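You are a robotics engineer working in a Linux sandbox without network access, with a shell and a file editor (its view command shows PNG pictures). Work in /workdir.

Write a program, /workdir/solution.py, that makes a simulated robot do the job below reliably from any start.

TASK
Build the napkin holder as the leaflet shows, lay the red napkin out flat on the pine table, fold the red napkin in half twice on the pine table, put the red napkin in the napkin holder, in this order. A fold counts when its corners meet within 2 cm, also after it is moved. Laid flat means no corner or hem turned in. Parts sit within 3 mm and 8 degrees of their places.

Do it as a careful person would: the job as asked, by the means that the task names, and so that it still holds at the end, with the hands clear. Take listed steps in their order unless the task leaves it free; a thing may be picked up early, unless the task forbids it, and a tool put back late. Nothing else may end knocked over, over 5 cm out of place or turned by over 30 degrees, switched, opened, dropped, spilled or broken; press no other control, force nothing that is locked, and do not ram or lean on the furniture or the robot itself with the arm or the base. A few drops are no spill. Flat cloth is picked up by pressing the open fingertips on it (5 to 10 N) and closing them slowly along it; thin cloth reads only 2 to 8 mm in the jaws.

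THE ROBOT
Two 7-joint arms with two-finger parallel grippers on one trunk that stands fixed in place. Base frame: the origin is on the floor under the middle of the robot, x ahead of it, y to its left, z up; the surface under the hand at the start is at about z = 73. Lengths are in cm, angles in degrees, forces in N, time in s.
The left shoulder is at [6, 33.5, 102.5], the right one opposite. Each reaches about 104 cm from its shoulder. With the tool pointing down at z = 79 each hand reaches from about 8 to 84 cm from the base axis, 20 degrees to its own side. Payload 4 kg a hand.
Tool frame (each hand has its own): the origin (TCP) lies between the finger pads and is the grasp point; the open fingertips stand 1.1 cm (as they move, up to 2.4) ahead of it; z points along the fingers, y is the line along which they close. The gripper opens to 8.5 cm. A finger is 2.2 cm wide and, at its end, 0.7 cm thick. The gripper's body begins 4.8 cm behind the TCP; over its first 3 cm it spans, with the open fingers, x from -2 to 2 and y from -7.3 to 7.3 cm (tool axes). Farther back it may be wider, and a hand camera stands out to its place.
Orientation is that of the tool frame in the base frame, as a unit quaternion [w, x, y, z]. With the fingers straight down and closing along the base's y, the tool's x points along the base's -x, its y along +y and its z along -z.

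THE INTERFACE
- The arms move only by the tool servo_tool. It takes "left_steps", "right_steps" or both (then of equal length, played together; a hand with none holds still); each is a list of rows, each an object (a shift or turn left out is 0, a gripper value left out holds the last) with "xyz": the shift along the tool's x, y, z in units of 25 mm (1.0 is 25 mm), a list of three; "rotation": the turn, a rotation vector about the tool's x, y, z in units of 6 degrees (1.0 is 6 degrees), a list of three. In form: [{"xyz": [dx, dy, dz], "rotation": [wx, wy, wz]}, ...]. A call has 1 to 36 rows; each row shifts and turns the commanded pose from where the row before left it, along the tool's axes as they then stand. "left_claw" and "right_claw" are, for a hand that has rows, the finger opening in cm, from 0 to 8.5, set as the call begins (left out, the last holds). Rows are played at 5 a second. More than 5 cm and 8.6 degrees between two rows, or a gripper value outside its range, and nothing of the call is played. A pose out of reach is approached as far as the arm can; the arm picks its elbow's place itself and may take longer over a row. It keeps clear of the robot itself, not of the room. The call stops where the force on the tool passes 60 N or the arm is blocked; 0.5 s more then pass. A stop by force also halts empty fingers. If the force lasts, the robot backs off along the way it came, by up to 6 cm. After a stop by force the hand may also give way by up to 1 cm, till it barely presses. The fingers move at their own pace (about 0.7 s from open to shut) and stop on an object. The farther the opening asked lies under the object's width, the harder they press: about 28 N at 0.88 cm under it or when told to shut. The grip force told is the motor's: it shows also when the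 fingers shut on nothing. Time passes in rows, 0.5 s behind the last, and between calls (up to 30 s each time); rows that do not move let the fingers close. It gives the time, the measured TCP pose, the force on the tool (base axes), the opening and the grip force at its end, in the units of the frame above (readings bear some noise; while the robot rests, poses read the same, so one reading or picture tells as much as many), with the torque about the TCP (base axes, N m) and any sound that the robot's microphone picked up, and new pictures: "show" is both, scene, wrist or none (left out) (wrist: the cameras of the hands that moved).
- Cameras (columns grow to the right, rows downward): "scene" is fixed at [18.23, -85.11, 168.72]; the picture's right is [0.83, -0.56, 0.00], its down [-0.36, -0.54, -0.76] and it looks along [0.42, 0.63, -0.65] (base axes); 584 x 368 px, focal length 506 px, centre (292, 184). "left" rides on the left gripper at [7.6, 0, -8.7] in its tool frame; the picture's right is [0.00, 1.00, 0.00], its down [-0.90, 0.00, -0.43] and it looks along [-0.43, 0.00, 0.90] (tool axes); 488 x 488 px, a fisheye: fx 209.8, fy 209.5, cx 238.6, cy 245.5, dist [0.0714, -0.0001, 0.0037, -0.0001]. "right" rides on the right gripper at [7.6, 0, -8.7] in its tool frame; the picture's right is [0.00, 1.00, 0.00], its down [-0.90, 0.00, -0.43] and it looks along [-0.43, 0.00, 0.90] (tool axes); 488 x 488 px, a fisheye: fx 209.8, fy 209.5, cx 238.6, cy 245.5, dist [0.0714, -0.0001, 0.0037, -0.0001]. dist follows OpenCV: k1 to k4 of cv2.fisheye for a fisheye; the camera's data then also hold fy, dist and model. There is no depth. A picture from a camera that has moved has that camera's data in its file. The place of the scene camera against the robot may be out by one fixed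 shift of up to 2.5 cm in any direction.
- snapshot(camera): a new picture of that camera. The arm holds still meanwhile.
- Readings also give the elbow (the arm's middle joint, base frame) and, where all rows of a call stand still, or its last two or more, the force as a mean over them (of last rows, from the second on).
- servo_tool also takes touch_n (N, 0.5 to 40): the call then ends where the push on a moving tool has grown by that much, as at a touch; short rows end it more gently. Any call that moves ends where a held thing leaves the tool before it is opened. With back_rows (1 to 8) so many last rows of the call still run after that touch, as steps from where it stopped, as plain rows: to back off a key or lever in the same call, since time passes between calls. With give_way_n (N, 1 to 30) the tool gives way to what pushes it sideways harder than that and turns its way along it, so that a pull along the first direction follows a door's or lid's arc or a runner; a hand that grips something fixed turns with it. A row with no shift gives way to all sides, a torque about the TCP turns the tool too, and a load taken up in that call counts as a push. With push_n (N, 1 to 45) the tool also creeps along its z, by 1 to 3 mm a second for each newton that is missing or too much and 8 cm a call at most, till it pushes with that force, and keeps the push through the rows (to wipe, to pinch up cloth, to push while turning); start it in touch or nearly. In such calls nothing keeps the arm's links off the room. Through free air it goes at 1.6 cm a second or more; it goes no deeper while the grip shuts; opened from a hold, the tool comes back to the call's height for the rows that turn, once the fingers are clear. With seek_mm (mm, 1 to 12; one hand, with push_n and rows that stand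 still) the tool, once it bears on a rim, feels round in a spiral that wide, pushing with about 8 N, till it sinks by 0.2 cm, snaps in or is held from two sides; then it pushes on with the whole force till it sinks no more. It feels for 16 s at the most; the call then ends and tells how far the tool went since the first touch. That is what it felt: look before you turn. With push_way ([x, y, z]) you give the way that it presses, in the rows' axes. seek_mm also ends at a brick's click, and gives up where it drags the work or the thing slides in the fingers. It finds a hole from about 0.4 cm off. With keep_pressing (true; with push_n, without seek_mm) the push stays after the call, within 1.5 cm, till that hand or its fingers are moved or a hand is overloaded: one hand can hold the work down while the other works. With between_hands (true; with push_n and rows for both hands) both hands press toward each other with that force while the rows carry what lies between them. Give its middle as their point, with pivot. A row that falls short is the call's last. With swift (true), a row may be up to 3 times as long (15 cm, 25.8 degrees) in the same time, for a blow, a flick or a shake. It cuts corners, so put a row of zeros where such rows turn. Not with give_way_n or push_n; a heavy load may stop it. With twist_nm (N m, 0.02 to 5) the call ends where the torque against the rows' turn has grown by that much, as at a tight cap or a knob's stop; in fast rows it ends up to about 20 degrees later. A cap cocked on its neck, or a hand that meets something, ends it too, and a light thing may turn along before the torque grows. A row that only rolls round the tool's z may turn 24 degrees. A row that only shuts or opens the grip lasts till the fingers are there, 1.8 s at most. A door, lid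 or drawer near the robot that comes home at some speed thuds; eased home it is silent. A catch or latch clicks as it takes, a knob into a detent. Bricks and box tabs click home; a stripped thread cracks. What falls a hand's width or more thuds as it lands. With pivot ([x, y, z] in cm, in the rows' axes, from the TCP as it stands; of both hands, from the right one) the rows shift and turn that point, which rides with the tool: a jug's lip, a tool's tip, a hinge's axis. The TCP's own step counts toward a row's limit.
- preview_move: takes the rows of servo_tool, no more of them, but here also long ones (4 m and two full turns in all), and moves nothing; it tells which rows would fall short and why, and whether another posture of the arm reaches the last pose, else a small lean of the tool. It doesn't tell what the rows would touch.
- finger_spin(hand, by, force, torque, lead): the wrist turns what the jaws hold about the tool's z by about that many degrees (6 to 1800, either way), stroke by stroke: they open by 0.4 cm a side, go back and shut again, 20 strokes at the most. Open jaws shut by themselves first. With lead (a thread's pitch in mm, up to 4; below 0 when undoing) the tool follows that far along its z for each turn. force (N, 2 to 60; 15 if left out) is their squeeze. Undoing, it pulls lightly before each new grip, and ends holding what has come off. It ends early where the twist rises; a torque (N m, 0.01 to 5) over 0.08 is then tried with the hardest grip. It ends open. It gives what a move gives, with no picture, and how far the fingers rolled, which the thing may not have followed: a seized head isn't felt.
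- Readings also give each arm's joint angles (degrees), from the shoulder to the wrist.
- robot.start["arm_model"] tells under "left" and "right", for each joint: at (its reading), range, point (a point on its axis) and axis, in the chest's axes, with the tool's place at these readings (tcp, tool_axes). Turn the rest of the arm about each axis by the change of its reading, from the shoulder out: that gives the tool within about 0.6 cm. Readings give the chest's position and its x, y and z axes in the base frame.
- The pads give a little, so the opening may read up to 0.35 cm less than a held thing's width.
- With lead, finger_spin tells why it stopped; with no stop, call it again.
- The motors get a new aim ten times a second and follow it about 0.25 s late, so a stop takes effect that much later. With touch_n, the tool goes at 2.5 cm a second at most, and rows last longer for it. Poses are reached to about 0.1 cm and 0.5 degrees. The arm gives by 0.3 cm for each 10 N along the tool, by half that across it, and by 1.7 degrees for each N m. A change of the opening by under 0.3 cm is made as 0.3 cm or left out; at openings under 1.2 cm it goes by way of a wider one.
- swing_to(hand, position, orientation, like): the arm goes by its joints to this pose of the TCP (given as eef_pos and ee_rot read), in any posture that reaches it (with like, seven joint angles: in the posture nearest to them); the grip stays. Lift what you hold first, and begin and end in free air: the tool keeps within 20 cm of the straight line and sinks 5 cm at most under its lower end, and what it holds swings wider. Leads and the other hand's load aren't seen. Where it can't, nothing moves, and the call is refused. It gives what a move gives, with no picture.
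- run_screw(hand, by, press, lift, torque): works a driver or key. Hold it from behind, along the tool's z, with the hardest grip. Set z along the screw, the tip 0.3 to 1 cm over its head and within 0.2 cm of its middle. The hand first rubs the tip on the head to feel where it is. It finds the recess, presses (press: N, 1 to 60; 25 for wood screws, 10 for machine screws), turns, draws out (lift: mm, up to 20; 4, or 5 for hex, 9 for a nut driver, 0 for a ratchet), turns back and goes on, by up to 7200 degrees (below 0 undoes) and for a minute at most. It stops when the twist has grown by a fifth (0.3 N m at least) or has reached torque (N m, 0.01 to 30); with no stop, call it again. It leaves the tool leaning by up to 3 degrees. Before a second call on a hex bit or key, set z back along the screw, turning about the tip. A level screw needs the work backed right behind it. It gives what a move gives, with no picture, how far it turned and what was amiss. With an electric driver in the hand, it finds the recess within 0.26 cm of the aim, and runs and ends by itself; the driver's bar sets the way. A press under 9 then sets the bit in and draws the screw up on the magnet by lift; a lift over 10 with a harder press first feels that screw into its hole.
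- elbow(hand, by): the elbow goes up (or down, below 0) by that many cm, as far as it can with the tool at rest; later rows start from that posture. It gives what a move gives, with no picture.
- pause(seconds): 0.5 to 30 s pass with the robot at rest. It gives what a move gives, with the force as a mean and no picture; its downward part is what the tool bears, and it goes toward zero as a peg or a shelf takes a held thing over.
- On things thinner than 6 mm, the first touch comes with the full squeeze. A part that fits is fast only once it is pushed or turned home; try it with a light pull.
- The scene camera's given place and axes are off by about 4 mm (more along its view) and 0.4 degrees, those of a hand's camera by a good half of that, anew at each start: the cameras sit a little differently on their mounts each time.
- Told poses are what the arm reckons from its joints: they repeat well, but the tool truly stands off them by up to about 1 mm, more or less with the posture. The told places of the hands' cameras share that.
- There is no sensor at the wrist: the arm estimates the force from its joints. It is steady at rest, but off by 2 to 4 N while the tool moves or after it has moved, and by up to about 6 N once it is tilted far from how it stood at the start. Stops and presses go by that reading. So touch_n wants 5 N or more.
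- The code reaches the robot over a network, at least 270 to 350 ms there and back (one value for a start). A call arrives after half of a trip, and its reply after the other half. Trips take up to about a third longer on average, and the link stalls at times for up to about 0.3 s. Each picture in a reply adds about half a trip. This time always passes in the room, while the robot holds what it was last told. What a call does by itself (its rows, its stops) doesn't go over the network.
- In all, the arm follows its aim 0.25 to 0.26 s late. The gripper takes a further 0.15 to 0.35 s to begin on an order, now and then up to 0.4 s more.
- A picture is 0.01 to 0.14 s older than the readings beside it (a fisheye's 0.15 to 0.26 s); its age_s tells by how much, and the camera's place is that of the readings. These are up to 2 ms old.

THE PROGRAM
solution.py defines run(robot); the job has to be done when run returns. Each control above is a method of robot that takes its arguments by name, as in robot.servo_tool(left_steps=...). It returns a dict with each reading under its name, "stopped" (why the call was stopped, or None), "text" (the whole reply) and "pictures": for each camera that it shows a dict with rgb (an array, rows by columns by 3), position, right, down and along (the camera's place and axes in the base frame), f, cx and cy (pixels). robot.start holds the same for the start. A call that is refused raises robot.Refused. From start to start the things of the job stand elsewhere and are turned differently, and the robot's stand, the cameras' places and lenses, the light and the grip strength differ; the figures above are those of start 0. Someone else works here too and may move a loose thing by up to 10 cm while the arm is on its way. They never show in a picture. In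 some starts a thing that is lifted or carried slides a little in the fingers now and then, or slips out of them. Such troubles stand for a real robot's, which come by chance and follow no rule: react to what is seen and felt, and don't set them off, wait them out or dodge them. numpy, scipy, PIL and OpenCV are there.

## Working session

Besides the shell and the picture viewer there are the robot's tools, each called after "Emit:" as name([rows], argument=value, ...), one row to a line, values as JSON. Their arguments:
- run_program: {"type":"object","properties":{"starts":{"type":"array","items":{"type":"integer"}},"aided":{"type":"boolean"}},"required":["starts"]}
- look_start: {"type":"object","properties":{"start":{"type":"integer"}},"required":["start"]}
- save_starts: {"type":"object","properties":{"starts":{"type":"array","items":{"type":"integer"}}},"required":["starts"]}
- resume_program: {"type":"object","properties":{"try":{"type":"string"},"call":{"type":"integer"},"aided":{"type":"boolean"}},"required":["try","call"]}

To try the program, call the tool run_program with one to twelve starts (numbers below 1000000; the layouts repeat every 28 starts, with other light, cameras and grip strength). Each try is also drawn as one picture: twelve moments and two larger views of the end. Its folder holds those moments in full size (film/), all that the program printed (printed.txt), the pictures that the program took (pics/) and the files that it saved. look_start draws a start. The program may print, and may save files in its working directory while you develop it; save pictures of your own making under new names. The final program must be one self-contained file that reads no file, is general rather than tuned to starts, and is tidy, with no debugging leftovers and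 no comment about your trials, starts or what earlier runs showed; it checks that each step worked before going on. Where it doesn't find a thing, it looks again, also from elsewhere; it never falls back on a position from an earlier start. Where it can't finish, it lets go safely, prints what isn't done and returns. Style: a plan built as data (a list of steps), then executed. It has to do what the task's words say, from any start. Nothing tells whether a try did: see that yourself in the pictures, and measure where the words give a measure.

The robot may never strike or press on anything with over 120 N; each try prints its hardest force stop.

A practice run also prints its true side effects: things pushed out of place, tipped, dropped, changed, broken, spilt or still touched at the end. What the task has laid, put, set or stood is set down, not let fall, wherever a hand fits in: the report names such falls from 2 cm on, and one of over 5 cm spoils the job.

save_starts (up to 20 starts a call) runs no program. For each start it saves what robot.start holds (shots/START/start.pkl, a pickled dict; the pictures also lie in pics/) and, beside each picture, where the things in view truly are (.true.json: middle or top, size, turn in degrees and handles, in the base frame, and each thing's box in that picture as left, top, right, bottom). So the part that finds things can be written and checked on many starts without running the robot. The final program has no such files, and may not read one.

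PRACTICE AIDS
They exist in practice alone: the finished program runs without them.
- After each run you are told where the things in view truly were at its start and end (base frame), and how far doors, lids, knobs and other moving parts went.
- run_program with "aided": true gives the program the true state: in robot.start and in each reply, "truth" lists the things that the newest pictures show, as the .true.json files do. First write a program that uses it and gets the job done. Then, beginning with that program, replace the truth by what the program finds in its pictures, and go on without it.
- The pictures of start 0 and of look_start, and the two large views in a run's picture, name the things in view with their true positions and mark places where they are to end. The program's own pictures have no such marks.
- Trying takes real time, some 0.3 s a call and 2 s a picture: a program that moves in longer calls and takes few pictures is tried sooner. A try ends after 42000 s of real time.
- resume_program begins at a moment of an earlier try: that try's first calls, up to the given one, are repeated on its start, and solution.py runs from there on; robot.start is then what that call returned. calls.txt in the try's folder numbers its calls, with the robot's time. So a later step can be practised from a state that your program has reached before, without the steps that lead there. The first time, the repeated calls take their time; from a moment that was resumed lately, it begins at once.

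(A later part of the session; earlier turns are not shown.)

```bash
cd /workdir && cat src/c_view.py src/d_holder.py src/e_parts.py
```

```text
# ---------------------------------------------------------------- pictures

def disc(radius):
    return cv2.getStructuringElement(cv2.MORPH_ELLIPSE, (2 * radius + 1,) * 2)


def told_pose(picture):
    left, _, right = np.linalg.svd(np.column_stack([picture[key] for key in ("right", "down", "along")]))
    return np.asarray(picture["position"], float), left @ right


class View:
    """A hand camera's picture. `mount` corrects the camera's told place (cm) and axes (degrees)."""

    def __init__(self, picture, tool, opening, mount):
        self.picture, self.tool, self.opening = picture, tool, opening
        self.rgb = np.asarray(picture["rgb"], np.float32)
        self.focal = np.array([picture["f"], picture["fy"]])
        self.centre = np.array([picture["cx"], picture["cy"]])
        self.distortion = np.asarray(picture["dist"], float)
        self.set_mount(mount)

    @cached_property
    def shade(self):
        return np.log(self.rgb.mean(-1) + 20)

    @cached_property
    def clear(self):
        """1 where the picture shows the room, 0 where it shows the gripper or the lens's dark rim."""
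        p, R = self.tool
        pixels = np.stack(np.indices(self.rgb.shape[:2])[::-1], -1)[::2, ::2]
        origin, rays = (self.origin - p) @ R, self.rays(pixels) @ R
        clear = np.linalg.norm(pixels - self.centre, axis=-1) < 1.15 * self.focal[0]
        for x in (1.4, 0.0, -1.1):
            crossings = origin + rays * ((x - origin[0]) / np.minimum(rays[..., :1], -1e-3))
            clear &= gripper_gaps(crossings, gripper_boxes(self.opening)) > 0.3
        return cv2.resize(clear.astype(np.float32), self.rgb.shape[1::-1])

    @cached_property
    def logs(self):
        return np.log(cv2.GaussianBlur(self.rgb, (0, 0), 0.7) + 8).transpose(2, 0, 1)

    @cached_property
    def redness(self):
        """About 1 on the red cloth, about 0 on wood and on white."""
        red, green, blue = np.log(self.rgb + 8).transpose(2, 0, 1)
        return cv2.GaussianBlur(red - 2 * green + blue, (0, 0), 0.6)

    @cached_property
    def any_green(self):
        red, green, blue = self.logs
        tint = green - 0.75 * red - 0.25 * blue - 0.1 * np.maximum(green - 4.4, -0.7)
        return np.clip((tint - 0.04) / 0.14, 0, 1) * (self.clear > 0.5)

    @cached_property
    def green(self):
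        """How green each pixel is, leaving out patches too large to be trees."""
        count, labels, boxes, middles = cv2.connectedComponentsWithStats(np.uint8(self.any_green > 0.3))
        scale = np.linalg.norm(self.on_level(middles, TABLE_Z + 3) - self.origin, axis=1) / self.focal[0]
        cloth = (boxes[:, cv2.CC_STAT_AREA] * scale ** 2 > 45) & (np.arange(count) > 0)
        return self.any_green * (1 - cv2.dilate(np.uint8(cloth[labels]), disc(4)))

    @cached_property
    def true_red(self):
        """The red channel's logarithm, with overexposed wood made as red as the rest of the wood."""
        red, green, blue = self.logs
        seen, yellow = self.clear > 0.5, np.clip((green - blue - 0.04) / 0.05, 0, 1)
        tops = (np.clip((c - max(np.percentile(c[seen], 99.5), 5.4) + 0.055) / 0.03, 0, 1) for c in (red, green))
        full_red, full_green = (cv2.dilate(np.float32(top), disc(1)) * yellow for top in tops)
        wood = seen & (full_red == 0) & (red > 4.6) & (red - blue > 0.2)
        green = green + full_green * np.maximum(blue + np.median(np.r_[(green - blue)[wood], 0.28]) - green, 0)
        return red + full_red * np.maximum(green + np.median(np.r_[(red - green)[wood], 0.2]) - red, 0)

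    @cached_property
    def white(self):
        """How far each pixel stands out, in blue against red, from the wood and the board round it."""
        red, blue, seen = self.true_red, self.logs[2], self.clear > 0.5
        tint = np.float32(blue - red + 0.15 * np.minimum(red, np.percentile(red[seen], 40)))
        usable = (cv2.dilate(self.any_green, disc(1)) < 0.6) & seen
        smooth = cv2.GaussianBlur(tint, (0, 0), 1.5)
        crest = cv2.dilate(np.where(usable, smooth, np.float32(-9)), disc(7))
        ground = np.where(usable, cv2.erode(crest, disc(7)), np.float32(9))
        ground = cv2.dilate(cv2.erode(ground, disc(30)), disc(30))
        return np.clip((tint - ground - 0.03) / np.clip(crest - ground - 0.05, 0.13, 0.18), 0, 1) * usable

    def set_mount(self, mount):
        self.mount = mount
        origin, axes = told_pose(self.picture)
        self.origin, self.axes = origin + axes @ mount[:3], axes @ rotation(mount[3:])

    def project(self, points):
        local = (np.asarray(points, float) - self.origin) @ self.axes
        radius = np.maximum(np.hypot(local[..., 0], local[..., 1]), 1e-9)
        angle = np.arctan2(radius, local[..., 2])
        bent = angle * np.polyval(np.r_[self.distortion[::-1], 1.0], angle * angle)
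        return local[..., :2] * (bent / radius)[..., None] * self.focal + self.centre

    def rays(self, pixels):
        flat = (np.asarray(pixels, float) - self.centre) / self.focal
        bent = np.maximum(np.hypot(flat[..., 0], flat[..., 1]), 1e-9)
        angle = bent
        for _ in range(8):
            angle = bent / np.polyval(np.r_[self.distortion[::-1], 1.0], angle * angle)
        local = np.concatenate([flat * (np.sin(angle) / bent)[..., None], np.cos(angle)[..., None]], -1)
        return local @ self.axes.T

    def on_level(self, pixels, z):
        rays = self.rays(pixels)
        return self.origin + rays * ((z - self.origin[2]) / np.minimum(rays[..., 2], -1e-3))[..., None]

    def sample(self, image, points):
        """The image's values where these points are seen."""
        pixels = self.project(points).astype(np.float32)
        flat = pixels.reshape(-1, 2)
        padded = np.resize(flat, (-(-len(flat) // 1024), 1024, 2))
        values = cv2.remap(image, padded, None, cv2.INTER_LINEAR)
        return values.reshape(-1, *image.shape[2:])[:len(flat)].reshape(pixels.shape[:-1] + image.shape[2:])


class Grid:
    """Square cells on a level plane; rows run along x, columns along y."""

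    def __init__(self, middle, half_size, cell):
        self.cell = cell
        self.corner = np.asarray(middle, float)[:2] - half_size
        self.shape = (int(2 * half_size / cell) + 1,) * 2

    def points(self, z):
        xy = self.xy(np.stack(np.indices(self.shape), -1))
        return np.concatenate([xy, np.full(self.shape + (1,), z)], -1)

    def xy(self, cells):
        return self.corner + np.asarray(cells, float) * self.cell

    def cells(self, xy):
        return (np.asarray(xy, float)[..., :2] - self.corner) / self.cell


# ---------------------------------------------------------------- finding the holder's base

HOLDER_TOP = 75.8
HOLDER_HALF = 13.2
SOCKET_OFFSET = 11.2
SOCKET_DEPTH = 0.8
SLOT_HALF = (5.05, 0.73)
HOLE_RADIUS = 1.27
SLOTS = {"back": (1, 0), "left": (0, 1), "right": (0, -1)}
HOLES = {"back left": (1, 1), "back right": (1, -1), "front left": (-1, 1), "front right": (-1, -1)}


@dataclass
class Holder:
    """The base's top: x runs from its open side to the back, y to the left."""
    middle: np.ndarray
    yaw: float

    def point(self, x, y, z=HOLDER_TOP):
        return at(self.middle, z) + x * toward(self.yaw) + y * toward(self.yaw + 90)

    def local(self, p):
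        return ((np.asarray(p)[..., :2] - self.middle) @ turn(UP, self.yaw)[:2, :2])

    def socket(self, name):
        return self.point(*SOCKET_OFFSET * np.array({**SLOTS, **HOLES}[name]))


def holder_edges():
    """Points on the edges of the base's top, their normals toward the top's bright wood, and what they outline."""
    edges, names = [], []

    def rectangle(name, middle, half, side):
        for axis, sign in itertools.product((0, 1), (-1, 1)):
            normal, along = sign * np.eye(2)[axis], np.eye(2)[1 - axis]
            span = half[1 - axis] - 0.3
            for s in np.linspace(-span, span, max(4, int(span / 0.3))):
                edges.append(np.r_[middle + normal * half[axis] + along * s, side * normal])
                names.append(name)

    rectangle("base", np.zeros(2), (HOLDER_HALF, HOLDER_HALF), -1)
    for name, (x, y) in SLOTS.items():
        rectangle(name, SOCKET_OFFSET * np.array([x, y]), SLOT_HALF[::-1] if x else SLOT_HALF, 1)
    for (name, place), angle in itertools.product(HOLES.items(), range(0, 360, 12)):
        normal = toward(angle)[:2]
        edges.append(np.r_[SOCKET_OFFSET * np.array(place) + HOLE_RADIUS * normal, normal])
        names.append(name)
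    return *np.pad(np.reshape(edges, (-1, 2, 2)), ((0, 0), (0, 0), (0, 1))).transpose(1, 0, 2), np.array(names)


EDGE_POINTS, EDGE_NORMALS, EDGE_NAMES = holder_edges()


def placed_edges(holder):
    R = turn(UP, holder.yaw)
    return EDGE_POINTS @ R.T + holder.point(0, 0), EDGE_NORMALS @ R.T


def search_holder(view, around, reach, filled=()):
    """The place within `reach` of a point at which the base's edges match the picture best."""
    grid, kernel = Grid(around, reach + 20, 0.3), Grid((0, 0), 19.5, 0.3)
    points = grid.points(HOLDER_TOP)
    slopes = np.array(np.gradient(cv2.GaussianBlur(view.sample(view.shade, points), (0, 0), 1.0)))
    slopes *= view.sample(view.clear, points) / (np.hypot(*slopes) + 0.04)
    bare, best = ~np.isin(EDGE_NAMES, filled), (-np.inf, None)
    for yaw in np.arange(-40, 41, 1.5):
        edge, normals = (values[bare] for values in placed_edges(Holder(np.zeros(2), yaw)))
        weights = np.zeros((2,) + kernel.shape, np.float32)
        weights[(slice(None), *np.rint(kernel.cells(edge)).astype(int).T)] = normals[:, :2].T
        score = sum(cv2.matchTemplate(slope, weight, cv2.TM_CCORR) for slope, weight in zip(slopes, weights))
        cell = np.unravel_index(score.argmax(), score.shape)
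        if score[cell] > best[0]:
            best = (score[cell], Holder(grid.xy(cell) - kernel.corner, yaw))
    return best[1]


def seen_edges(view, holder, reach, filled):
    """Which edge points show within `reach` of where they are expected, at which pixels, and which are in sight."""
    points, normals = placed_edges(holder)
    offsets = np.arange(-reach, reach + 0.01, 0.03)
    lines = points[:, None] + offsets[:, None] * normals[:, None]
    rise = ndimage.gaussian_filter1d(view.sample(view.shade, lines), 2, order=1, mode="nearest") / 0.03
    peak = rise.argmax(1)
    clear = (view.sample(view.clear, lines).min(1) > 0.9) & ~np.isin(EDGE_NAMES, filled)
    found = np.flatnonzero(clear & (rise.max(1) > 0.3) & (peak > 1) & (peak < len(offsets) - 2))
    return found, view.project(lines[found, peak[found]]), np.flatnonzero(clear)


def fit_holder(views, holder, filled=(), calibrate=False, judged=EDGE_NAMES):
    """The base's refined place and the share of the judged edges that fit; can also correct the camera's mount."""
    def misses(x):
        points, normals = placed_edges(Holder(x[:2], x[2]))
        if calibrate:
            for view in views:
                view.set_mount(x[3:])
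        return np.concatenate([np.sum((view.on_level(pixels, HOLDER_TOP) - points[found]) * normals[found], 1)
                               for view, (found, pixels, _) in zip(views, seen)] + [(x - prior) * firmness])

    x = prior = np.r_[holder.middle, holder.yaw, views[0].mount if calibrate else []]
    firmness = np.array([0.1, 0.1, 0.05] + [0.15] * 6)[:len(x)]
    for reach in (0.9, 0.5, 0.3):
        seen = [seen_edges(view, Holder(x[:2], x[2]), reach, filled) for view in views]
        x = optimize.least_squares(misses, x, loss="cauchy", f_scale=reach / 6).x
    found, in_sight = (np.isin(EDGE_NAMES[np.concatenate([edges[k] for edges in seen])], judged) for k in (0, 2))
    return Holder(x[:2], x[2]), np.sum(found & (np.abs(misses(x)[:len(found)]) < 0.1)) / max(in_sight.sum(), 20)


# ---------------------------------------------------------------- finding fences and trees

SUPPORTS = (TABLE_Z, 74.2, HOLDER_TOP)
LEVEL_WAYS = np.eye(6)[[0, 1, 5]]


def block(x, y, z):
    return np.array(list(itertools.product(x, y, z)), float)


def frustum(*levels):
    return np.array([at(radius * toward(angle), z) for z, radius in levels for angle in range(0, 360, 20)])


@dataclass(eq=False)
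class Shape:
    """A part as convex pieces (corners, whether it has the part's colour), z up from the middle of its foot."""
    name: str
    colour: str
    pieces: list
    rests: list
    doubt: float

    @cached_property
    def corners(self):
        return np.concatenate([corners for corners, _ in self.pieces])

    @cached_property
    def body(self):
        """Points spread through the coloured pieces."""
        random = np.random.default_rng(0)
        return np.concatenate([random.dirichlet(np.full(len(corners), 0.4), 80 // len(self.pieces)) @ corners
                               for corners, coloured in self.pieces if coloured])


FENCE = Shape("fence", "white",
              [(block((x, x + 2.5), (-0.7, 0.7), (0, 1)), True) for x in (-5, -2.5, 0, 2.5)]
              + [(block((x, x + 4.5), (-0.2, 0.2), (2.6, 3.15)), True) for x in (-4.5, 0)]
              + [(np.r_[block((x - 0.43, x + 0.43), (-0.35, 0.35), (1, 3.65)), block([x], (-0.35, 0.35), [4.2])], True)
                 for x in np.arange(-4.5, 5, 1.5)],
              rests=[(0, range(0, 180, 10)), (97, range(0, 360, 15))], doubt=0.025)
TREE = Shape("tree", "green",
             [(frustum((0, 1.2), (2.2, 1.2)), False), (frustum((2.2, 1.6), (3.5, 0.98)), True),
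              (frustum((3.5, 1.27), (4.7, 0.66)), True), (frustum((4.7, 0.93), (5.8, 0.32)), True),
              (frustum((5.8, 0.32), (6.4, 0.02)), False)],
             rests=[(0, [0]), (104, range(0, 360, 30))], doubt=0.08)


@dataclass(eq=False)
class Part:
    shape: Shape
    foot: np.ndarray
    axes: np.ndarray
    match: float = 0.0

    def points(self, local):
        return np.asarray(local) @ self.axes.T + self.foot

    @property
    def middle(self):
        return self.points(self.shape.body.mean(0))

    @property
    def bottom(self):
        return self.points(self.shape.corners)[:, 2].min()

    @property
    def tilt(self):
        return float(np.degrees(np.arccos(np.clip(self.axes[2, 2], -1, 1))))

    def spun(self, angle):
        """The same part with its own axes turned about its z."""
        return Part(self.shape, self.foot, self.axes @ turn(UP, angle), self.match)

    def moved(self, shift, spin=np.zeros(3)):
        """The part shifted, and turned about its middle by a rotation vector."""
        R = rotation(spin)
        return Part(self.shape, self.middle + shift + R @ (self.foot - self.middle), R @ self.axes)


def resting(shape, tilt, yaw, middle, support):
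    part = Part(shape, np.zeros(3), turn(UP, yaw) @ turn((1, 0, 0), tilt))
    return part.moved(at(np.asarray(middle)[:2] - part.middle[:2], support - part.bottom))


def silhouette(view, part, corner, size):
    """The part's coloured area as the camera would see it, in a window of the picture."""
    canvas = np.zeros(size[::-1] * 3, np.uint8)
    corners = part.points(part.shape.corners)
    pixels = np.rint(((view.project(corners) - corner) * 3 + 1) * 16).astype(np.int32)
    ends = np.cumsum([len(piece) for piece, _ in part.shape.pieces])
    pieces = zip(np.split(pixels, ends), np.split(corners, ends), part.shape.pieces)
    for outline, _, (_, coloured) in sorted(pieces, key=lambda piece: -norm(piece[1].mean(0) - view.origin)):
        cv2.fillConvexPoly(canvas, cv2.convexHull(outline), 255 * coloured, shift=4)
    return cv2.resize(canvas, size, interpolation=cv2.INTER_AREA).astype(np.float32) / 255


def hide(view, parts):
    """A copy of the view that isn't trusted where these parts show."""
    size, view = np.array(view.clear.shape[::-1]), copy.copy(view)
    for part in parts:
        view.clear = view.clear * (cv2.dilate(silhouette(view, part, np.zeros(2), size), disc(4)) < 0.5)
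    return view


class Window:
    """The piece of a picture round a part, without what other parts explain."""

    def __init__(self, view, part, others):
        pixels = view.project(part.points(part.shape.corners))
        limit = np.array(view.rgb.shape[1::-1])
        self.view, self.corner = view, np.clip(pixels.min(0) - 14, 0, limit - 4).astype(int)
        self.size = np.clip(pixels.max(0) + 14, self.corner + 4, limit).astype(int) - self.corner
        crop = np.s_[self.corner[1]:self.corner[1] + self.size[1], self.corner[0]:self.corner[0] + self.size[0]]
        self.seen, self.weight = getattr(view, part.shape.colour)[crop], view.clear[crop].copy()
        for other in others:
            if norm(other.middle - part.middle) < 15:
                self.weight *= 1 - cv2.dilate(self.draw(other), disc(1))

    def draw(self, part):
        return silhouette(self.view, part, self.corner, self.size)

    def misses(self, part, blur):
        return cv2.GaussianBlur((self.draw(part) - self.seen) * self.weight, (0, 0), blur).ravel()

    def overlap(self, part):
        """The area that drawing and picture share, and that either covers, close round the part."""
        drawn = self.draw(part)
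        near = cv2.dilate(drawn, disc(5)) * self.weight
        return np.array([np.sum(np.minimum(drawn, self.seen) * near), np.sum(np.maximum(drawn, self.seen) * near)])


def fit_part(views, part, others=(), ways=np.eye(6), blurs=(4.0, 2.0, 1.0)):
    """Shifts and turns a part, along `ways` only, till its outline matches the pictures."""
    nudges = np.asarray(ways) * (0.1, 0.1, 0.1, 2, 2, 2)
    for blur in blurs:
        windows = [Window(view, part, others) for view in views]

        def misses(candidate):
            return np.concatenate([window.misses(candidate, blur) for window in windows])

        for _ in range(5):
            now = misses(part)
            slopes = np.array([misses(part.moved(nudge[:3], nudge[3:])) - now for nudge in nudges])
            step = np.linalg.solve(slopes @ slopes.T + np.eye(len(nudges)) * 0.2 / blur, -slopes @ now)
            trials = [part.moved(*np.split(step @ nudges * scale, 2)) for scale in (1.0, 2.0)]
            costs = [np.sum(misses(trial) ** 2) for trial in trials]
            if min(costs) > 0.998 * np.sum(now ** 2):
                break
            part = trials[int(np.argmin(costs))]
    shared, covered = np.transpose([Window(view, part, others).overlap(part) for view in views])
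    seen_twice = min(1.0, 0.6 + 2.5 * np.sort(np.r_[0, shared])[-2] / (shared.max() + 1))
    return Part(part.shape, part.foot, part.axes, float(seen_twice * shared.sum() / (covered.sum() + 30)))


def guesses(views, shape, grid, allowed):
    """Resting poses at which the part's colour fills its body in all pictures, best first."""
    levels, rim = np.arange(TABLE_Z + 0.3, 82.0, 0.6), 24
    volume = []
    for z in levels:
        points = grid.points(z)
        seen, clear = ([view.sample(getattr(view, key), points) for view in views] for key in (shape.colour, "clear"))
        least = np.min(np.where(np.array(clear) > 0.5, seen, 1.0), 0) * np.minimum(np.sum(clear, 0) / 2, 1)
        volume.append(np.pad(least.astype(np.float32), rim))

    def mean_at(points):
        cells = np.rint(np.c_[(points[:, 2] - levels[0]) / 0.6, points[:, :2] / grid.cell + rim]).astype(int)
        return sum(volume[k][i:i + grid.shape[0], j:j + grid.shape[1]] for k, i, j in cells) / len(cells)

    found = []
    for tilt, yaws in shape.rests:
        scores, poses = [], list(itertools.product(yaws, SUPPORTS))
        for yaw, support in poses:
            body = resting(shape, tilt, 0, (0, 0), support).points(shape.body)
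            half = np.abs(body[:, :2]).max(0) + 1.1
            ring = [at(half * toward(a)[:2] / np.abs(toward(a)).max(), body[:, 2].mean()) for a in range(0, 360, 12)]
            scores.append(mean_at(body @ turn(UP, yaw).T) - 0.8 * mean_at(ring @ turn(UP, yaw).T))
        best, which = np.max(scores, 0) * allowed, np.argmax(scores, 0)
        for cell in np.argwhere((best == ndimage.maximum_filter(best, 7)) & (best > 0.12)):
            yaw, support = poses[which[tuple(cell)]]
            found.append((best[tuple(cell)], resting(shape, tilt, yaw, grid.xy(cell), support)))
    return [part for _, part in sorted(found, key=lambda item: -item[0])]


def settle(views, part, others=(), supports=SUPPORTS):
    """The best fit near a part's pose: at rest on a level surface, unless a free pose matches clearly better."""
    shape = part.shape

    def level_fit(tilt, yaw, support):
        return fit_part(views, resting(shape, tilt, yaw, part.middle, support), others, LEVEL_WAYS)

    lying = shape.rests[1][0]
    yaw = heading(part.axes[:, 2]) + 90 if part.tilt > 45 else heading(part.axes[:, 0])
    fits = [level_fit(lying if part.tilt > 45 else 0, yaw, support) for support in supports]
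    if max(fit.match for fit in fits) < 0.8:
        turns = (0, 180) if shape is FENCE else (0, 120, 240)
        poses = [(0, yaw)] + [(lying, yaw + more) for more in turns]
        fits += [level_fit(*pose, support) for pose in poses for support in supports]
    level = max(fits, key=lambda fit: fit.match)
    free = fit_part(views, level, others, blurs=(2.0, 1.0))
    tipped = abs(free.tilt - level.tilt) > 3 and TABLE_Z - 0.6 < free.bottom < HOLDER_TOP + 0.6
    return free if tipped and free.match > level.match + shape.doubt else level


def find_parts(views, shape, grid, allowed, known=()):
    """The parts of that shape which the pictures show within the allowed cells, the clearest first."""
    starts = guesses(views, shape, grid, allowed)[:14]
    fits = [fit_part(views, start, known, LEVEL_WAYS, (2.5, 1.2)) for start in starts]
    parts = []
    for fit in sorted(fits, key=lambda fit: -fit.match):
        others = [*parts, *known]
        if fit.match > 0.35 and all(norm(fit.middle - other.middle) > 1.6 for other in others):
            fit = settle(views, fit, others)
            if fit.match > 0.5:
                parts.append(fit)
    return sorted(parts, key=lambda part: -part.match)
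```

```bash
cd /workdir && cat src/f_grips.py; sed -n 1,200p src/g_build.py
```

```text
# ---------------------------------------------------------------- grips on the parts

@dataclass
class Grip:
    """How a part is held: the TCP and the tool's axes in the part's own axes, and the width it has there."""
    point: np.ndarray
    axes: np.ndarray
    width: float

    @classmethod
    def of(cls, part, p, R, width):
        return cls((p - part.foot) @ part.axes, part.axes.T @ R, width)

    def tool(self, part):
        return part.points(self.point), part.axes @ self.axes

    def part(self, shape, p, R):
        axes = R @ self.axes.T
        return Part(shape, p - axes @ self.point, axes)

    def holds(self, opening):
        return self.width - 0.45 < opening < self.width + 0.3


@dataclass
class Pick:
    """A part, and how the hand is to come to it."""
    part: Part
    grip: Grip
    opening: float
    spin: float = 0.0
    tilt: float = 0.0
    cost: float = 0.0

    def tool(self, part):
        return self.grip.tool(tilted(part.spun(self.spin), self.tilt))


def tilted(part, angle):
    """The part tipped about the x axis through its foot."""
    return Part(part.shape, part.foot, part.axes @ turn((1, 0, 0), angle))


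def like(part, other):
    """The same part, its own axes turned as nearly like the other's as its symmetry allows."""
    turns = (0, 180) if part.shape is FENCE else range(360)
    return max((part.spun(angle) for angle in turns), key=lambda spun: spun.axes[:, 0] @ other.axes[:, 0])


def pads_on(contact, frame, lean, drop, width):
    """The tool pose whose pads, closing along the frame's y, cover a point and end `drop` below it."""
    R, (cos, sin, _) = frame @ attitude(0, lean, 0), np.abs(toward(lean))
    side = min(1.1, 1.15 * drop / (cos + sin)) if drop > 1 else 1.1
    overlap = (drop - side * sin) / cos
    return contact + np.sign(lean) * (1.1 - side) * R[:, 0] - (fingertip(width) - overlap) * R[:, 2], R


def upright_grip(shape, lean, along=0.5):
    """From above: across a fence's pickets, or on a tree's lowest tier."""
    contact, drop, width = ((along, 0, 2.9), 1.55, 0.7) if shape is FENCE else ((0, 0, 2.25), 1.15, 3.2)
    return Grip(*pads_on(np.array(contact), np.eye(3), lean, drop, width), width)


def lying_tree_grip(part, lean, facing=0):
    """On the lowest tier, the camera toward the tip unless `facing` turns it round."""
    frame = turn(UP, heading(part.axes[:, 2]) + facing)
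    return Grip.of(part, *pads_on(part.points((0, 0, 2.25)), frame, lean, 1.25, 3.2), 3.2)


def lying_fence_grip(part, end, facing, lean):
    """Near one end, between the foot and the pickets' tips."""
    up, along = part.axes[:, 1] * np.sign(part.axes[2, 1]), part.axes[:, 0] * facing
    frame = np.column_stack([along, np.cross(up, along), up])
    return Grip.of(part, *pads_on(part.points((3.6 * end, 0, 2.1)), frame, lean, 0.2, 4.2), 4.2)


def edge_first(goal, grip, side, last_tilt):
    """Tool poses that dip a part's edge into its socket, slide it to the wall and set it upright there."""
    long = goal.shape is FENCE
    corner = np.array([5.0, side * 0.7, 0]) if long else np.array([0, side * 1.2, 0])
    stages = ((-0.35, -0.35, -0.8, 15, 2.5), (-0.35, -0.3, 0.22, 15, 2.5), (0.12, -0.3, 0.28, 15, 2.5),
              (0.12, -0.25, 0.28, 15, 0), (0.05, 0.1, 0.3, 15, 0), (0, 0.15, 0.55, 6, 0), (0, 0.1, SOCKET_DEPTH, 0, 0))
    way = []
    for x, y, depth, tilt, pitch in stages:
        axes = goal.axes @ turn((1, 0, 0), -side * max(tilt, last_tilt)) @ turn((0, 1, 0), pitch * long)
        spot = goal.points(corner + (x * long, side * y, SOCKET_DEPTH - depth))
        way.append(grip.tool(Part(goal.shape, spot - axes @ corner, axes)))
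    return way


# ---------------------------------------------------------------- building the holder

LEAFLET_FOOT = 16.3
TABLE_FRONT = -40.5
CARRY_FOOT = 83.0
PLAIN_MATCH = 0.62
LOOSE_TILT = 4


def sheet(frame, xs, ys, height):
    """Points, a centimetre apart, on a surface given in a holder's axes."""
    x, y = (values.ravel() for values in np.meshgrid(np.arange(xs[0], xs[1] + 1), np.arange(ys[0], ys[1] + 1)))
    return np.c_[x, y, height(x) + 0 * x] @ turn(UP, frame.yaw).T + at(frame.middle, 0)


class Builder:
    """Finds the base and the loose parts with the right hand's camera and sets the parts in their sockets."""
    hand = "right"

    def __init__(self, rig):
        self.rig = rig
        self.holder = self.frame = self.lost_at = None
        self.loose, self.filled, self.mistaken, self.last_grips = [], [], [], {}

    def goal(self, socket, holder=None):
        shape, holder = FENCE if socket in SLOTS else TREE, holder or self.holder
        yaw = holder.yaw + (90 if socket == "back" else 0)
        return Part(shape, holder.socket(socket) - SOCKET_DEPTH * UP, turn(UP, yaw))

    def seated(self, holder=None):
        return [self.goal(socket, holder) for socket in self.filled]

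    def others(self, part=None):
        return [other for other in self.loose if other is not part] + self.seated()

    def on_holder(self, part, margin=0.0):
        return np.abs(self.holder.local(part.middle)).max() < HOLDER_HALF + margin

    # ---- looking

    def refit(self, views, holder, held=(), **options):
        """The base's refined place and how well it fits, leaving out what parts hide of it."""
        parts = [*self.loose, *self.seated(holder), *held]
        return fit_holder([hide(view, parts) if parts else view for view in views], holder, self.filled, **options)

    def find_holder(self, hand=hand):
        """Finds the base; the first time with each hand, opposite views of it also correct that camera's mount."""
        calibrate, side = not self.rig.mounts[hand].any(), 1 if hand == "left" else -1
        for spot in ((63, 12 * side - 4), (63, -8 * side - 4), (50, 26 * side - 4), (75, -10), (45, -5)):
            first = self.rig.look_down(hand, at(spot, 107))
            holder, share = self.refit([first], search_holder(first, spot, 26, self.filled))
            if share < 0.35:
                continue
            out = bearing(hand, holder.middle)
            stands = ((0, 5, 90), (-2, -4, -90)) if calibrate else ((-10, 4, 0),)
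            views = [self.rig.look_down(hand, holder.point(x, y * side, 100), out + yaw * side) for x, y, yaw in stands]
            holder, share = self.refit([first, *views], holder, calibrate=calibrate)
            dbg('find holder', round(share, 2), np.round(first.mount, 2), np.round(holder.middle, 2))
            if share > 0.45:
                self.rig.mounts[hand] = first.mount
                self.holder, self.frame = holder, self.frame or holder
                return
        raise Trouble("the holder's base isn't to be seen")

    def socket_is_there(self, socket, grip, spin):
        """Refines the base's place from a look at the socket, past the part that is held just above the base."""
        goal = self.goal(socket).spun(spin)
        p, R = grip.tool(goal)
        way = [(self.rig.place(self.hand) + 1.2 * UP, R)]
        way += [(p - 3.2 * toward(split_attitude(R)[0]) + 2 * UP, R)] if goal.shape is TREE else []
        self.rig.follow({self.hand: way}, step=1.2)
        view = self.rig.view(self.hand)
        judged = [socket] if goal.shape is TREE else EDGE_NAMES
        holder, share = self.refit([view], self.holder, [grip.part(goal.shape, *view.tool)], judged=judged)
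        dbg('holder', np.round(np.r_[holder.middle - self.holder.middle, holder.yaw - self.holder.yaw], 2), round(share, 2))
        if share > 0.45:
            self.holder = holder
        return share > 0.45

    def table_only(self, view):
        pixels = np.stack(np.indices(view.clear.shape)[::-1], -1)
        spots = self.frame.local(view.on_level(pixels, TABLE_Z))
        view.clear[(spots[..., 0] > LEAFLET_FOOT) & (np.abs(spots[..., 1] + 9) < 24) | (spots[..., 0] < TABLE_FRONT)] = 0
        return view

    def survey(self, shape):
        """Looks for all loose parts, from other and other places till one of this shape is plainly among them."""
        grid = Grid(self.frame.point(-10, -18), 40, 0.4)
        spots = self.frame.local(grid.points(0))
        allowed = (spots[..., 0] > TABLE_FRONT) & (spots[..., 0] < LEAFLET_FOOT + 1)
        rounds = [((6, -20), (-4, -34), (-16, -16)), ((-12, -6), (4, 4), (-18, 10)),
                  ((-26, -22), (-26, -42), (-8, -50)), ((8, -34), (8, -48), (-6, -26))]
        if self.lost_at is not None:
            rounds.insert(0, self.frame.local(self.lost_at) + ((2, -8), (-12, -4), (-3, 8)))
        self.lost_at, best = None, (0.0, [])
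        for places in rounds:
            views = [self.rig.look_down(self.hand, self.frame.point(*place, 102), claw=WIDE) for place in places]
            self.loose = []
            holder, share = self.refit(views, search_holder(views[0], self.holder.middle, 12, self.filled))
            self.holder = holder if share > 0.5 else self.holder
            views = [self.table_only(view) for view in views]
            for kind, sockets in ((TREE, HOLES), (FENCE, SLOTS)):
                wanted = len(set(sockets) - set(self.filled))
                parts = find_parts(views, kind, grid, allowed, self.others()) if wanted else []
                self.loose += [part for part in parts
                               if all(norm(part.middle - spot) > 2 for spot in self.mistaken)][:wanted]
            dbg('survey', *[cmp(part, SPY.truth) for part in self.loose] if SPY.truth else [round(part.match, 2) for part in self.loose])
            match = max((part.match for part in self.loose if part.shape is shape), default=0.0)
            best = max(best, (match, self.loose), key=lambda found: found[0])
            if match > PLAIN_MATCH:
                break
        self.loose = best[1]
        if not self.loose:
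            raise Trouble(f"no loose {shape.name} is to be seen")

    def two_views(self, p, R):
        """Pictures from beside and from behind a tool pose, where the hand then stays."""
        behind = p - 8 * R[:, 2] - 2 * R[:, 0]
        behind[2] = max(behind[2], 85.5)
        beside = min((behind + 9 * side * R[:, 1] for side in (-1, 1)), key=lambda q: stretch(self.hand, q, R))
        views = []
        for spot in (at(beside, behind[2]), behind):
            self.rig.travel(self.hand, spot, R, height=86.0, claw=WIDE)
            views.append(self.table_only(self.rig.view(self.hand)))
        return views

    def stands_in(self, views, socket):
        """Whether the pictures show a part upright in the socket."""
        goal = self.goal(socket)
        others = [other for other in self.others() if norm(other.foot - goal.foot) > 1]
        level = fit_part(views, goal, others, LEVEL_WAYS, (2.0, 1.0))
        free = fit_part(views, level, others, blurs=(2.0, 1.0))
        dbg('stands', socket, np.round(level.foot - goal.foot, 2), round(level.match, 2), round(free.tilt), round(free.match, 2))
        tipped = free.tilt > 9 and free.match > level.match + goal.shape.doubt
        return norm(level.foot - goal.foot) < 0.7 and level.match > (0.3 if goal.shape is FENCE else 0.6) and not tipped

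    # ---- choosing how to hold a part

    def obstacles(self, part=None):
        """Points on the other parts, the base, the board under it and the leaflet behind it."""
        return np.concatenate([other.points(other.shape.corners) for other in self.others(part)] + [
            sheet(self.holder, (-13, 13), (-13, 13), lambda x: HOLDER_TOP),
            sheet(self.frame, (-15, 15), (-31, 14), lambda x: SUPPORTS[1]),
            sheet(self.frame, (17, 35), (-31, 13), lambda x: TABLE_Z + 1.37 * (x - LEAFLET_FOOT))])

    def best_pick(self, part, grip, opening, obstacles, spins=(0,), most_tilt=0, hand=hand):
        """The easiest of the ways to have the hand on a part with this grip, or None if none is in reach."""
        obstacles = obstacles[np.linalg.norm(obstacles - part.middle, axis=1) < 25]
        picks = []
        for spin in spins:
            for tilt in sorted(range(-most_tilt, most_tilt + 1), key=abs):
                pick = Pick(part, grip, opening, spin, tilt)
                p, R = pick.tool(part)
                if reachable(hand, p + 2 * UP, R):
                    room = min(gripper_gaps((obstacles - p - lift * UP) @ R, gripper_boxes(opening)).min(initial=9)
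                               for lift in (0, 1.5, 3))
                    roll = abs(wrap(split_attitude(R)[0] - bearing(hand, p)))
                    pick.cost = abs(tilt) / 2 + roll / 90 + 30 * max(0.15 - room, 0) - min(room, 1.5)
                    picks.append(pick)
                    break
        return cheapest(picks)

    def plan_fit(self, parts, socket):
        """How to take one of these upright parts, and how the hand then stands at the socket."""
        goal, plans = self.goal(socket), []
        spins, may_tilt = ((0, 180), 1) if goal.shape is FENCE else (range(0, 360, 15), 0)
        for lean in (0, 10, 20, 30, 40):
            grip = upright_grip(goal.shape, lean)
            end = self.best_pick(goal, grip, grip.width + 1.2, self.obstacles(), spins, 12 * may_tilt)
            for part, more in itertools.product(parts if end else (), (2.4, 1.4)):
                pick = self.best_pick(part, grip, grip.width + more, self.obstacles(part), spins, 24 * may_tilt)
                if pick:
                    plans.append((pick.cost + 2 * end.cost + (lean / 20) ** 2 / 2 - more / 2, pick, end))
        if not plans:
            raise Trouble(f"no {goal.shape.name} can be brought to the {socket} socket")
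        return min(plans, key=lambda plan: plan[0])[1:]

    # ---- handling

    def take(self, pick):
        """Looks closely, grips the part and lifts it. Gives the grip, or None if the part isn't in the hand."""
        rig, hand, expected = self.rig, self.hand, pick.part
        views = self.two_views(*pick.tool(expected))
        supports = (HOLDER_TOP - SOCKET_DEPTH, HOLDER_TOP) if self.on_holder(expected, 0.5) else SUPPORTS[:2]
        part = like(settle(views, expected, self.others(expected), supports), expected)
        dbg('close', cmp(part, SPY.truth) if SPY.truth else part.match)
        self.loose.remove(expected)
        if part.match < 0.55:
            self.mistaken.append(expected.middle)
            self.loose = []
            return None
        if norm(part.middle - expected.middle) > 1.5 or norm(rotation_vector(part.axes @ expected.axes.T)) > 20:
            self.loose.append(part)
            return None
        p, R = pick.tool(part)
        rig.move(hand, drawn_in(hand, p + 3.6 * UP, R), R, claw=pick.opening, step=1.5)
        rig.follow({hand: [(p + 2 * UP, R), (p, R)]}, step=0.6, touch_n=8)
        if norm(rig.place(hand) - p) < 0.4:
```

```bash
cd /workdir && sed -n 201,430p src/g_build.py
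```

```text
            rig.stay([hand], 5, claw=0)
        if pick.grip.holds(rig.opening(hand)):
            here, now = rig.pose(hand)
            grip = Grip(pick.grip.point + (here - p) @ now * (1, 0, 1) @ pick.grip.axes.T, pick.grip.axes,
                        rig.opening(hand))
            rig.follow({hand: [(here + 2 * UP, now), (drawn_in(hand, here + 6 * UP, now), now)]}, step=2)
            if grip.holds(rig.opening(hand)):
                return grip
        self.lose(hand, pick.opening)
        return None

    def lose(self, hand, opening):
        """Opens a hand that has lost its part, and has the parts looked for from there."""
        self.loose, self.lost_at = [], self.rig.place(hand)
        self.let_go(hand, opening)

    def let_go(self, hand, opening):
        self.rig.stay([hand], 4, claw=min(opening, WIDE))
        p, R = self.rig.pose(hand)
        clear = p - 2.5 * R[:, 2] + UP
        self.rig.follow({hand: [(drawn_in(hand, clear, R), R), (drawn_in(hand, clear + 4 * UP, R), R)]}, step=2)

    def bring_down(self, hand, grip, p, R, high=True):
        """Carries the held part to a pose till it bears on something; tells whether it is still held."""
        if high:
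            self.rig.travel(hand, p + 4.5 * UP, R, height=p[2] + CARRY_FOOT - HOLDER_TOP)
        else:
            self.rig.travel(hand, p + 1.5 * UP, R, height=p[2] + 1.5)
        if grip.holds(self.rig.opening(hand)):
            self.rig.follow({hand: [(p + 0.9 * UP, R), (p + 0.45 * UP, R), (p + 0.1 * UP, R)]}, step=0.6, touch_n=8)
        return grip.holds(self.rig.opening(hand))

    def level(self, grip, socket, spin, high):
        """Presses the held part flat on the base beside its socket, which undoes any slide in the fingers."""
        rig, hand, goal = self.rig, self.hand, self.goal(socket)
        inward = unit(self.holder.point(0, 0, goal.foot[2]) - goal.foot) * (6.0 if goal.shape is FENCE else 3.6)
        p, R = grip.tool(goal.spun(spin).moved(inward + SOCKET_DEPTH * UP))
        if not self.bring_down(hand, grip, p, R, high):
            return None
        rig.stay([hand], 4, push_n=12, push_way=(-UP @ R).tolist())
        rise = rig.place(hand)[2] - p[2]
        dbg('level rise', round(rise, 2))
        if not grip.holds(rig.opening(hand)):
            return None
        return Grip(grip.point + UP * np.clip(rise, -0.6, 1.2), grip.axes, grip.width)

    def insert(self, grip, socket, end):
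        """Sets the held part into its socket and lets go; tells whether it went all the way down."""
        rig, hand, high = self.rig, self.hand, True
        for offset in (0.0, 0.0, 0.3, -0.3):
            width, grip = grip.width, self.level(grip, socket, end.spin, high)
            if grip is None:
                self.lose(hand, width + 1.2)
                return False
            high = not self.socket_is_there(socket, grip, end.spin)
            if high:
                self.find_holder()
                continue
            goal = self.goal(socket).spun(end.spin)
            goal = goal.moved(offset * goal.axes[:, 0])
            way = min((edge_first(goal, grip, side, min(abs(end.tilt), LOOSE_TILT)) for side in (-1, 1)),
                      key=lambda way: stretch(hand, *way[0]))
            # Where the arm is too short to right the part, the part draws the base nearer.
            drawn = drawn_in(hand, *way[-1]) - way[-1][0]
            way = [(drawn_in(hand, p, R), R) for p, R in way]
            rig.follow({hand: [(way[0][0] + 0.7 * UP, way[0][1]), way[0]]}, step=1.5)
            stopped = rig.follow({hand: way[1:]}, step=0.4, swivel=4, touch_n=15)
            if not stopped:
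                self.holder = Holder(self.holder.middle + drawn[:2], self.holder.yaw)
                rig.stay([hand], 3, push_n=8, push_way=(-UP @ way[-1][1]).tolist())
            dbg('inserted', 'drawn', round(norm(drawn), 1), np.round(rig.place(hand) - way[-1][0], 2), stopped)
            home = not stopped and abs(rig.place(hand)[2] - way[-1][0][2]) < 0.25
            if home or not grip.holds(rig.opening(hand)):
                (self.let_go if home else self.lose)(hand, width + 1.2)
                return home
            rig.shift(hand, 1.5 * UP, step=0.5)
        self.set_down(hand, grip, end.part.shape)
        return False

    def set_down(self, hand, grip, shape, poses=None):
        """Puts the held part on the base's free middle, upright unless other poses are given."""
        spots = [self.holder.point(x, y) for x, y in ((0, 0), (-4, 4), (-4, -4), (-8, 0))]
        poses = poses or [Part(shape, spot, np.eye(3)) for spot in spots]
        spins = range(0, 360, 15) if poses[0].tilt < 45 else (0,)
        pick = cheapest(self.best_pick(pose, grip, grip.width + 1.5, self.obstacles(), spins, hand=hand) for pose in poses)
        if pick is None:
            raise Trouble(f"there is no place in reach to set the {shape.name} down")
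        p, R = pick.tool(pick.part)
        if self.bring_down(hand, grip, p, R):
            self.rig.stay([hand], 4, push_n=8, push_way=(-UP @ R).tolist())
            self.loose.append(replace(pick.part.spun(pick.spin), match=1.0))
            self.let_go(hand, grip.width + 2.5)
        else:
            self.lose(hand, grip.width + 2.5)

    def stand_tree(self, part):
        """Takes a lying tree from its tip's side and stands it up, or first lays it so that this can be done."""
        def pick_of(tree, lean, facing=0):
            return self.best_pick(tree, lying_tree_grip(tree, lean, facing), 5.6, self.obstacles(part))

        pick = cheapest(pick_of(part, lean) for lean in (0, -20, -35) if part.tilt + lean < 72)
        directly = pick is not None and pick.cost < 3
        if not directly:
            pick = cheapest(pick_of(part, lean, facing) for lean in (-15, 0, 15, 30) for facing in (0, 180))
        if pick is None:
            raise Trouble("a lying tree is out of reach")
        dbg('stand tree', directly, pick.cost)
        grip = self.take(pick)
        if grip is not None:
            laid = [resting(TREE, 104, yaw, self.holder.point(-5, 0), HOLDER_TOP) for yaw in range(0, 360, 15)]
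            laid = [like(tree, part.moved(0, UP * heading(tree.axes[:, 2]) - UP * heading(part.axes[:, 2])))
                    for tree in laid if (again := pick_of(tree, -35)) and again.cost < 1]
            self.set_down(self.hand, grip, TREE, None if directly else laid)

    def stand_fence(self, part):
        """Lifts a lying fence by its edges and hands it to the other hand, which stands it up."""
        rig, giver, taker = self.rig, self.hand, OTHER[self.hand]
        picks = []
        for end, facing, lean, opening in itertools.product((1, -1), (1, -1), (0, 10, -10, 20, -20), (6.0, 5.2)):
            pick = self.best_pick(part, lying_fence_grip(part, end, facing, lean), opening, self.obstacles(part))
            if pick and self.meeting(pick.grip):
                pick.cost += abs(lean) / 10 + self.meeting(pick.grip)[0] - opening / 2
                picks.append(pick)
        if not picks:
            raise Trouble("a lying fence is out of reach")
        grip = self.take(cheapest(picks))
        if grip is None:
            return
        _, fence, second = self.meeting(grip) or self.meeting(cheapest(picks).grip)
        p, R = second.tool(fence)
        rig.travel(giver, *grip.tool(fence), height=90)
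        fence = grip.part(FENCE, *rig.pose(giver))
        p, R = second.tool(fence)
        rig.travel(taker, p - 8 * R[:, 2], R, height=96, claw=3.0)
        stopped = rig.move(taker, p, R, step=0.6, touch_n=8)
        if not stopped and grip.holds(rig.opening(giver)):
            rig.stay([taker], 5, claw=0)
        if second.holds(rig.opening(taker)):
            rig.stay([giver], 4, claw=6.5)
            here, now = rig.pose(giver)
            rig.follow({giver: [(here - 8 * now[:, 2], now), PARK[giver]]})
            self.set_down(taker, second, FENCE)
            rig.park(taker)
            return
        self.let_go(taker, 3.0)
        rig.park(taker)
        self.set_down(giver, grip, FENCE, [resting(FENCE, tilt, yaw, self.holder.middle, HOLDER_TOP)
                                           for tilt in (97 * np.sign(-grip.axes[1, 2]),) for yaw in range(0, 360, 15)])

    def meeting(self, grip):
        """The cost and the fence's pose at which the hands can best meet on it, and the second hand's grip."""
        first = upright_grip(FENCE, 30, along=-1.6)
        spin = turn(UP, 0 if grip.point[0] > 0 else 180)
        second = Grip(spin @ first.point, spin @ first.axes, first.width)
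        meetings = []
        for yaw, roll in itertools.product(range(0, 360, 20), (-75, -60, -45, 45, 60, 75)):
            fence = Part(FENCE, self.holder.point(-6, 0, 88) * (1, 0.5, 1), turn(UP, yaw) @ turn((1, 0, 0), roll))
            tools = {self.hand: grip.tool(fence), OTHER[self.hand]: second.tool(fence)}
            apart = wrist_of(*tools["left"])[1] - wrist_of(*tools["right"])[1]
            if apart > 20 and all(reachable(hand, p, R, 68) and R[2, 2] < -0.2 and R[2, 0] > -0.4
                                  for hand, (p, R) in tools.items()):
                rolls = [abs(wrap(split_attitude(R)[0] - bearing(hand, p))) for hand, (p, R) in tools.items()]
                meetings.append((max(rolls) / 60 - apart / 20, fence, second))
        return min(meetings, key=lambda meeting: meeting[0], default=None)

    def fill(self, socket):
        """Sets a part in the socket, looking for the parts anew whenever something goes amiss."""
        shape = self.goal(socket).shape
        for _ in range(12):
            if socket in self.filled:
                break
            self.rig.unwind(self.hand, 50)
            if not any(part.shape is shape for part in self.loose):
                self.survey(shape)
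            parts = [part for part in self.loose if part.shape is shape]
            parts = [part for part in parts if part.match > PLAIN_MATCH] or parts
            parts = [part for part in parts if self.on_holder(part)] or parts
            upright = [part for part in parts if part.tilt < 45]
            if not upright:
                (self.stand_fence if shape is FENCE else self.stand_tree)(parts[0])
                continue
            pick, end = self.plan_fit(upright, socket)
            dbg(socket, 'lean', round(norm(split_attitude(pick.grip.axes)[1])), round(pick.opening, 1), pick.spin, pick.tilt, end.spin, end.tilt)
            grip = self.take(pick)
            if grip is None:
                continue
            if self.insert(grip, socket, end):
                self.last_grips[socket] = grip, end.spin
                self.inspect(socket)
        return socket in self.filled

    def inspect(self, socket, again=True):
        """Looks closely at a socket and notes whether its part stands in it."""
        grip, spin = self.last_grips[socket]
        views = self.two_views(*grip.tool(self.goal(socket).spun(spin)))
        self.filled = [other for other in self.filled if other != socket]
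        holder, share = self.refit(views, self.holder, [self.goal(socket)])
        dbg('inspect', round(share, 2))
        if share < 0.3 and again:
            self.find_holder()
            return self.inspect(socket, again=False)
        self.holder = holder
        if self.stands_in(views, socket):
            self.filled, self.mistaken = self.filled + [socket], []
        else:
            self.loose, self.lost_at = [], self.holder.socket(socket)

    def begin(self):
        """Finds the bare base with either hand's camera."""
        for hand in HANDS:
            self.rig.park(OTHER[hand])
            self.find_holder(hand)
        return True

    def is_complete(self):
        """Looks whether all parts still stand in their sockets."""
        self.rig.park(OTHER[self.hand])
        self.find_holder()
        views = [self.rig.look_down(self.hand, self.holder.point(-6, y, 96), claw=WIDE) for y in (5, -5)]
        for socket in [socket for socket in self.filled if not self.stands_in(views, socket)]:
            self.inspect(socket)
        self.rig.park(self.hand)
        return len(self.filled) == len(SLOTS) + len(HOLES)


def cheapest(picks):
    return min(filter(None, picks), key=lambda pick: pick.cost, default=None)
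```

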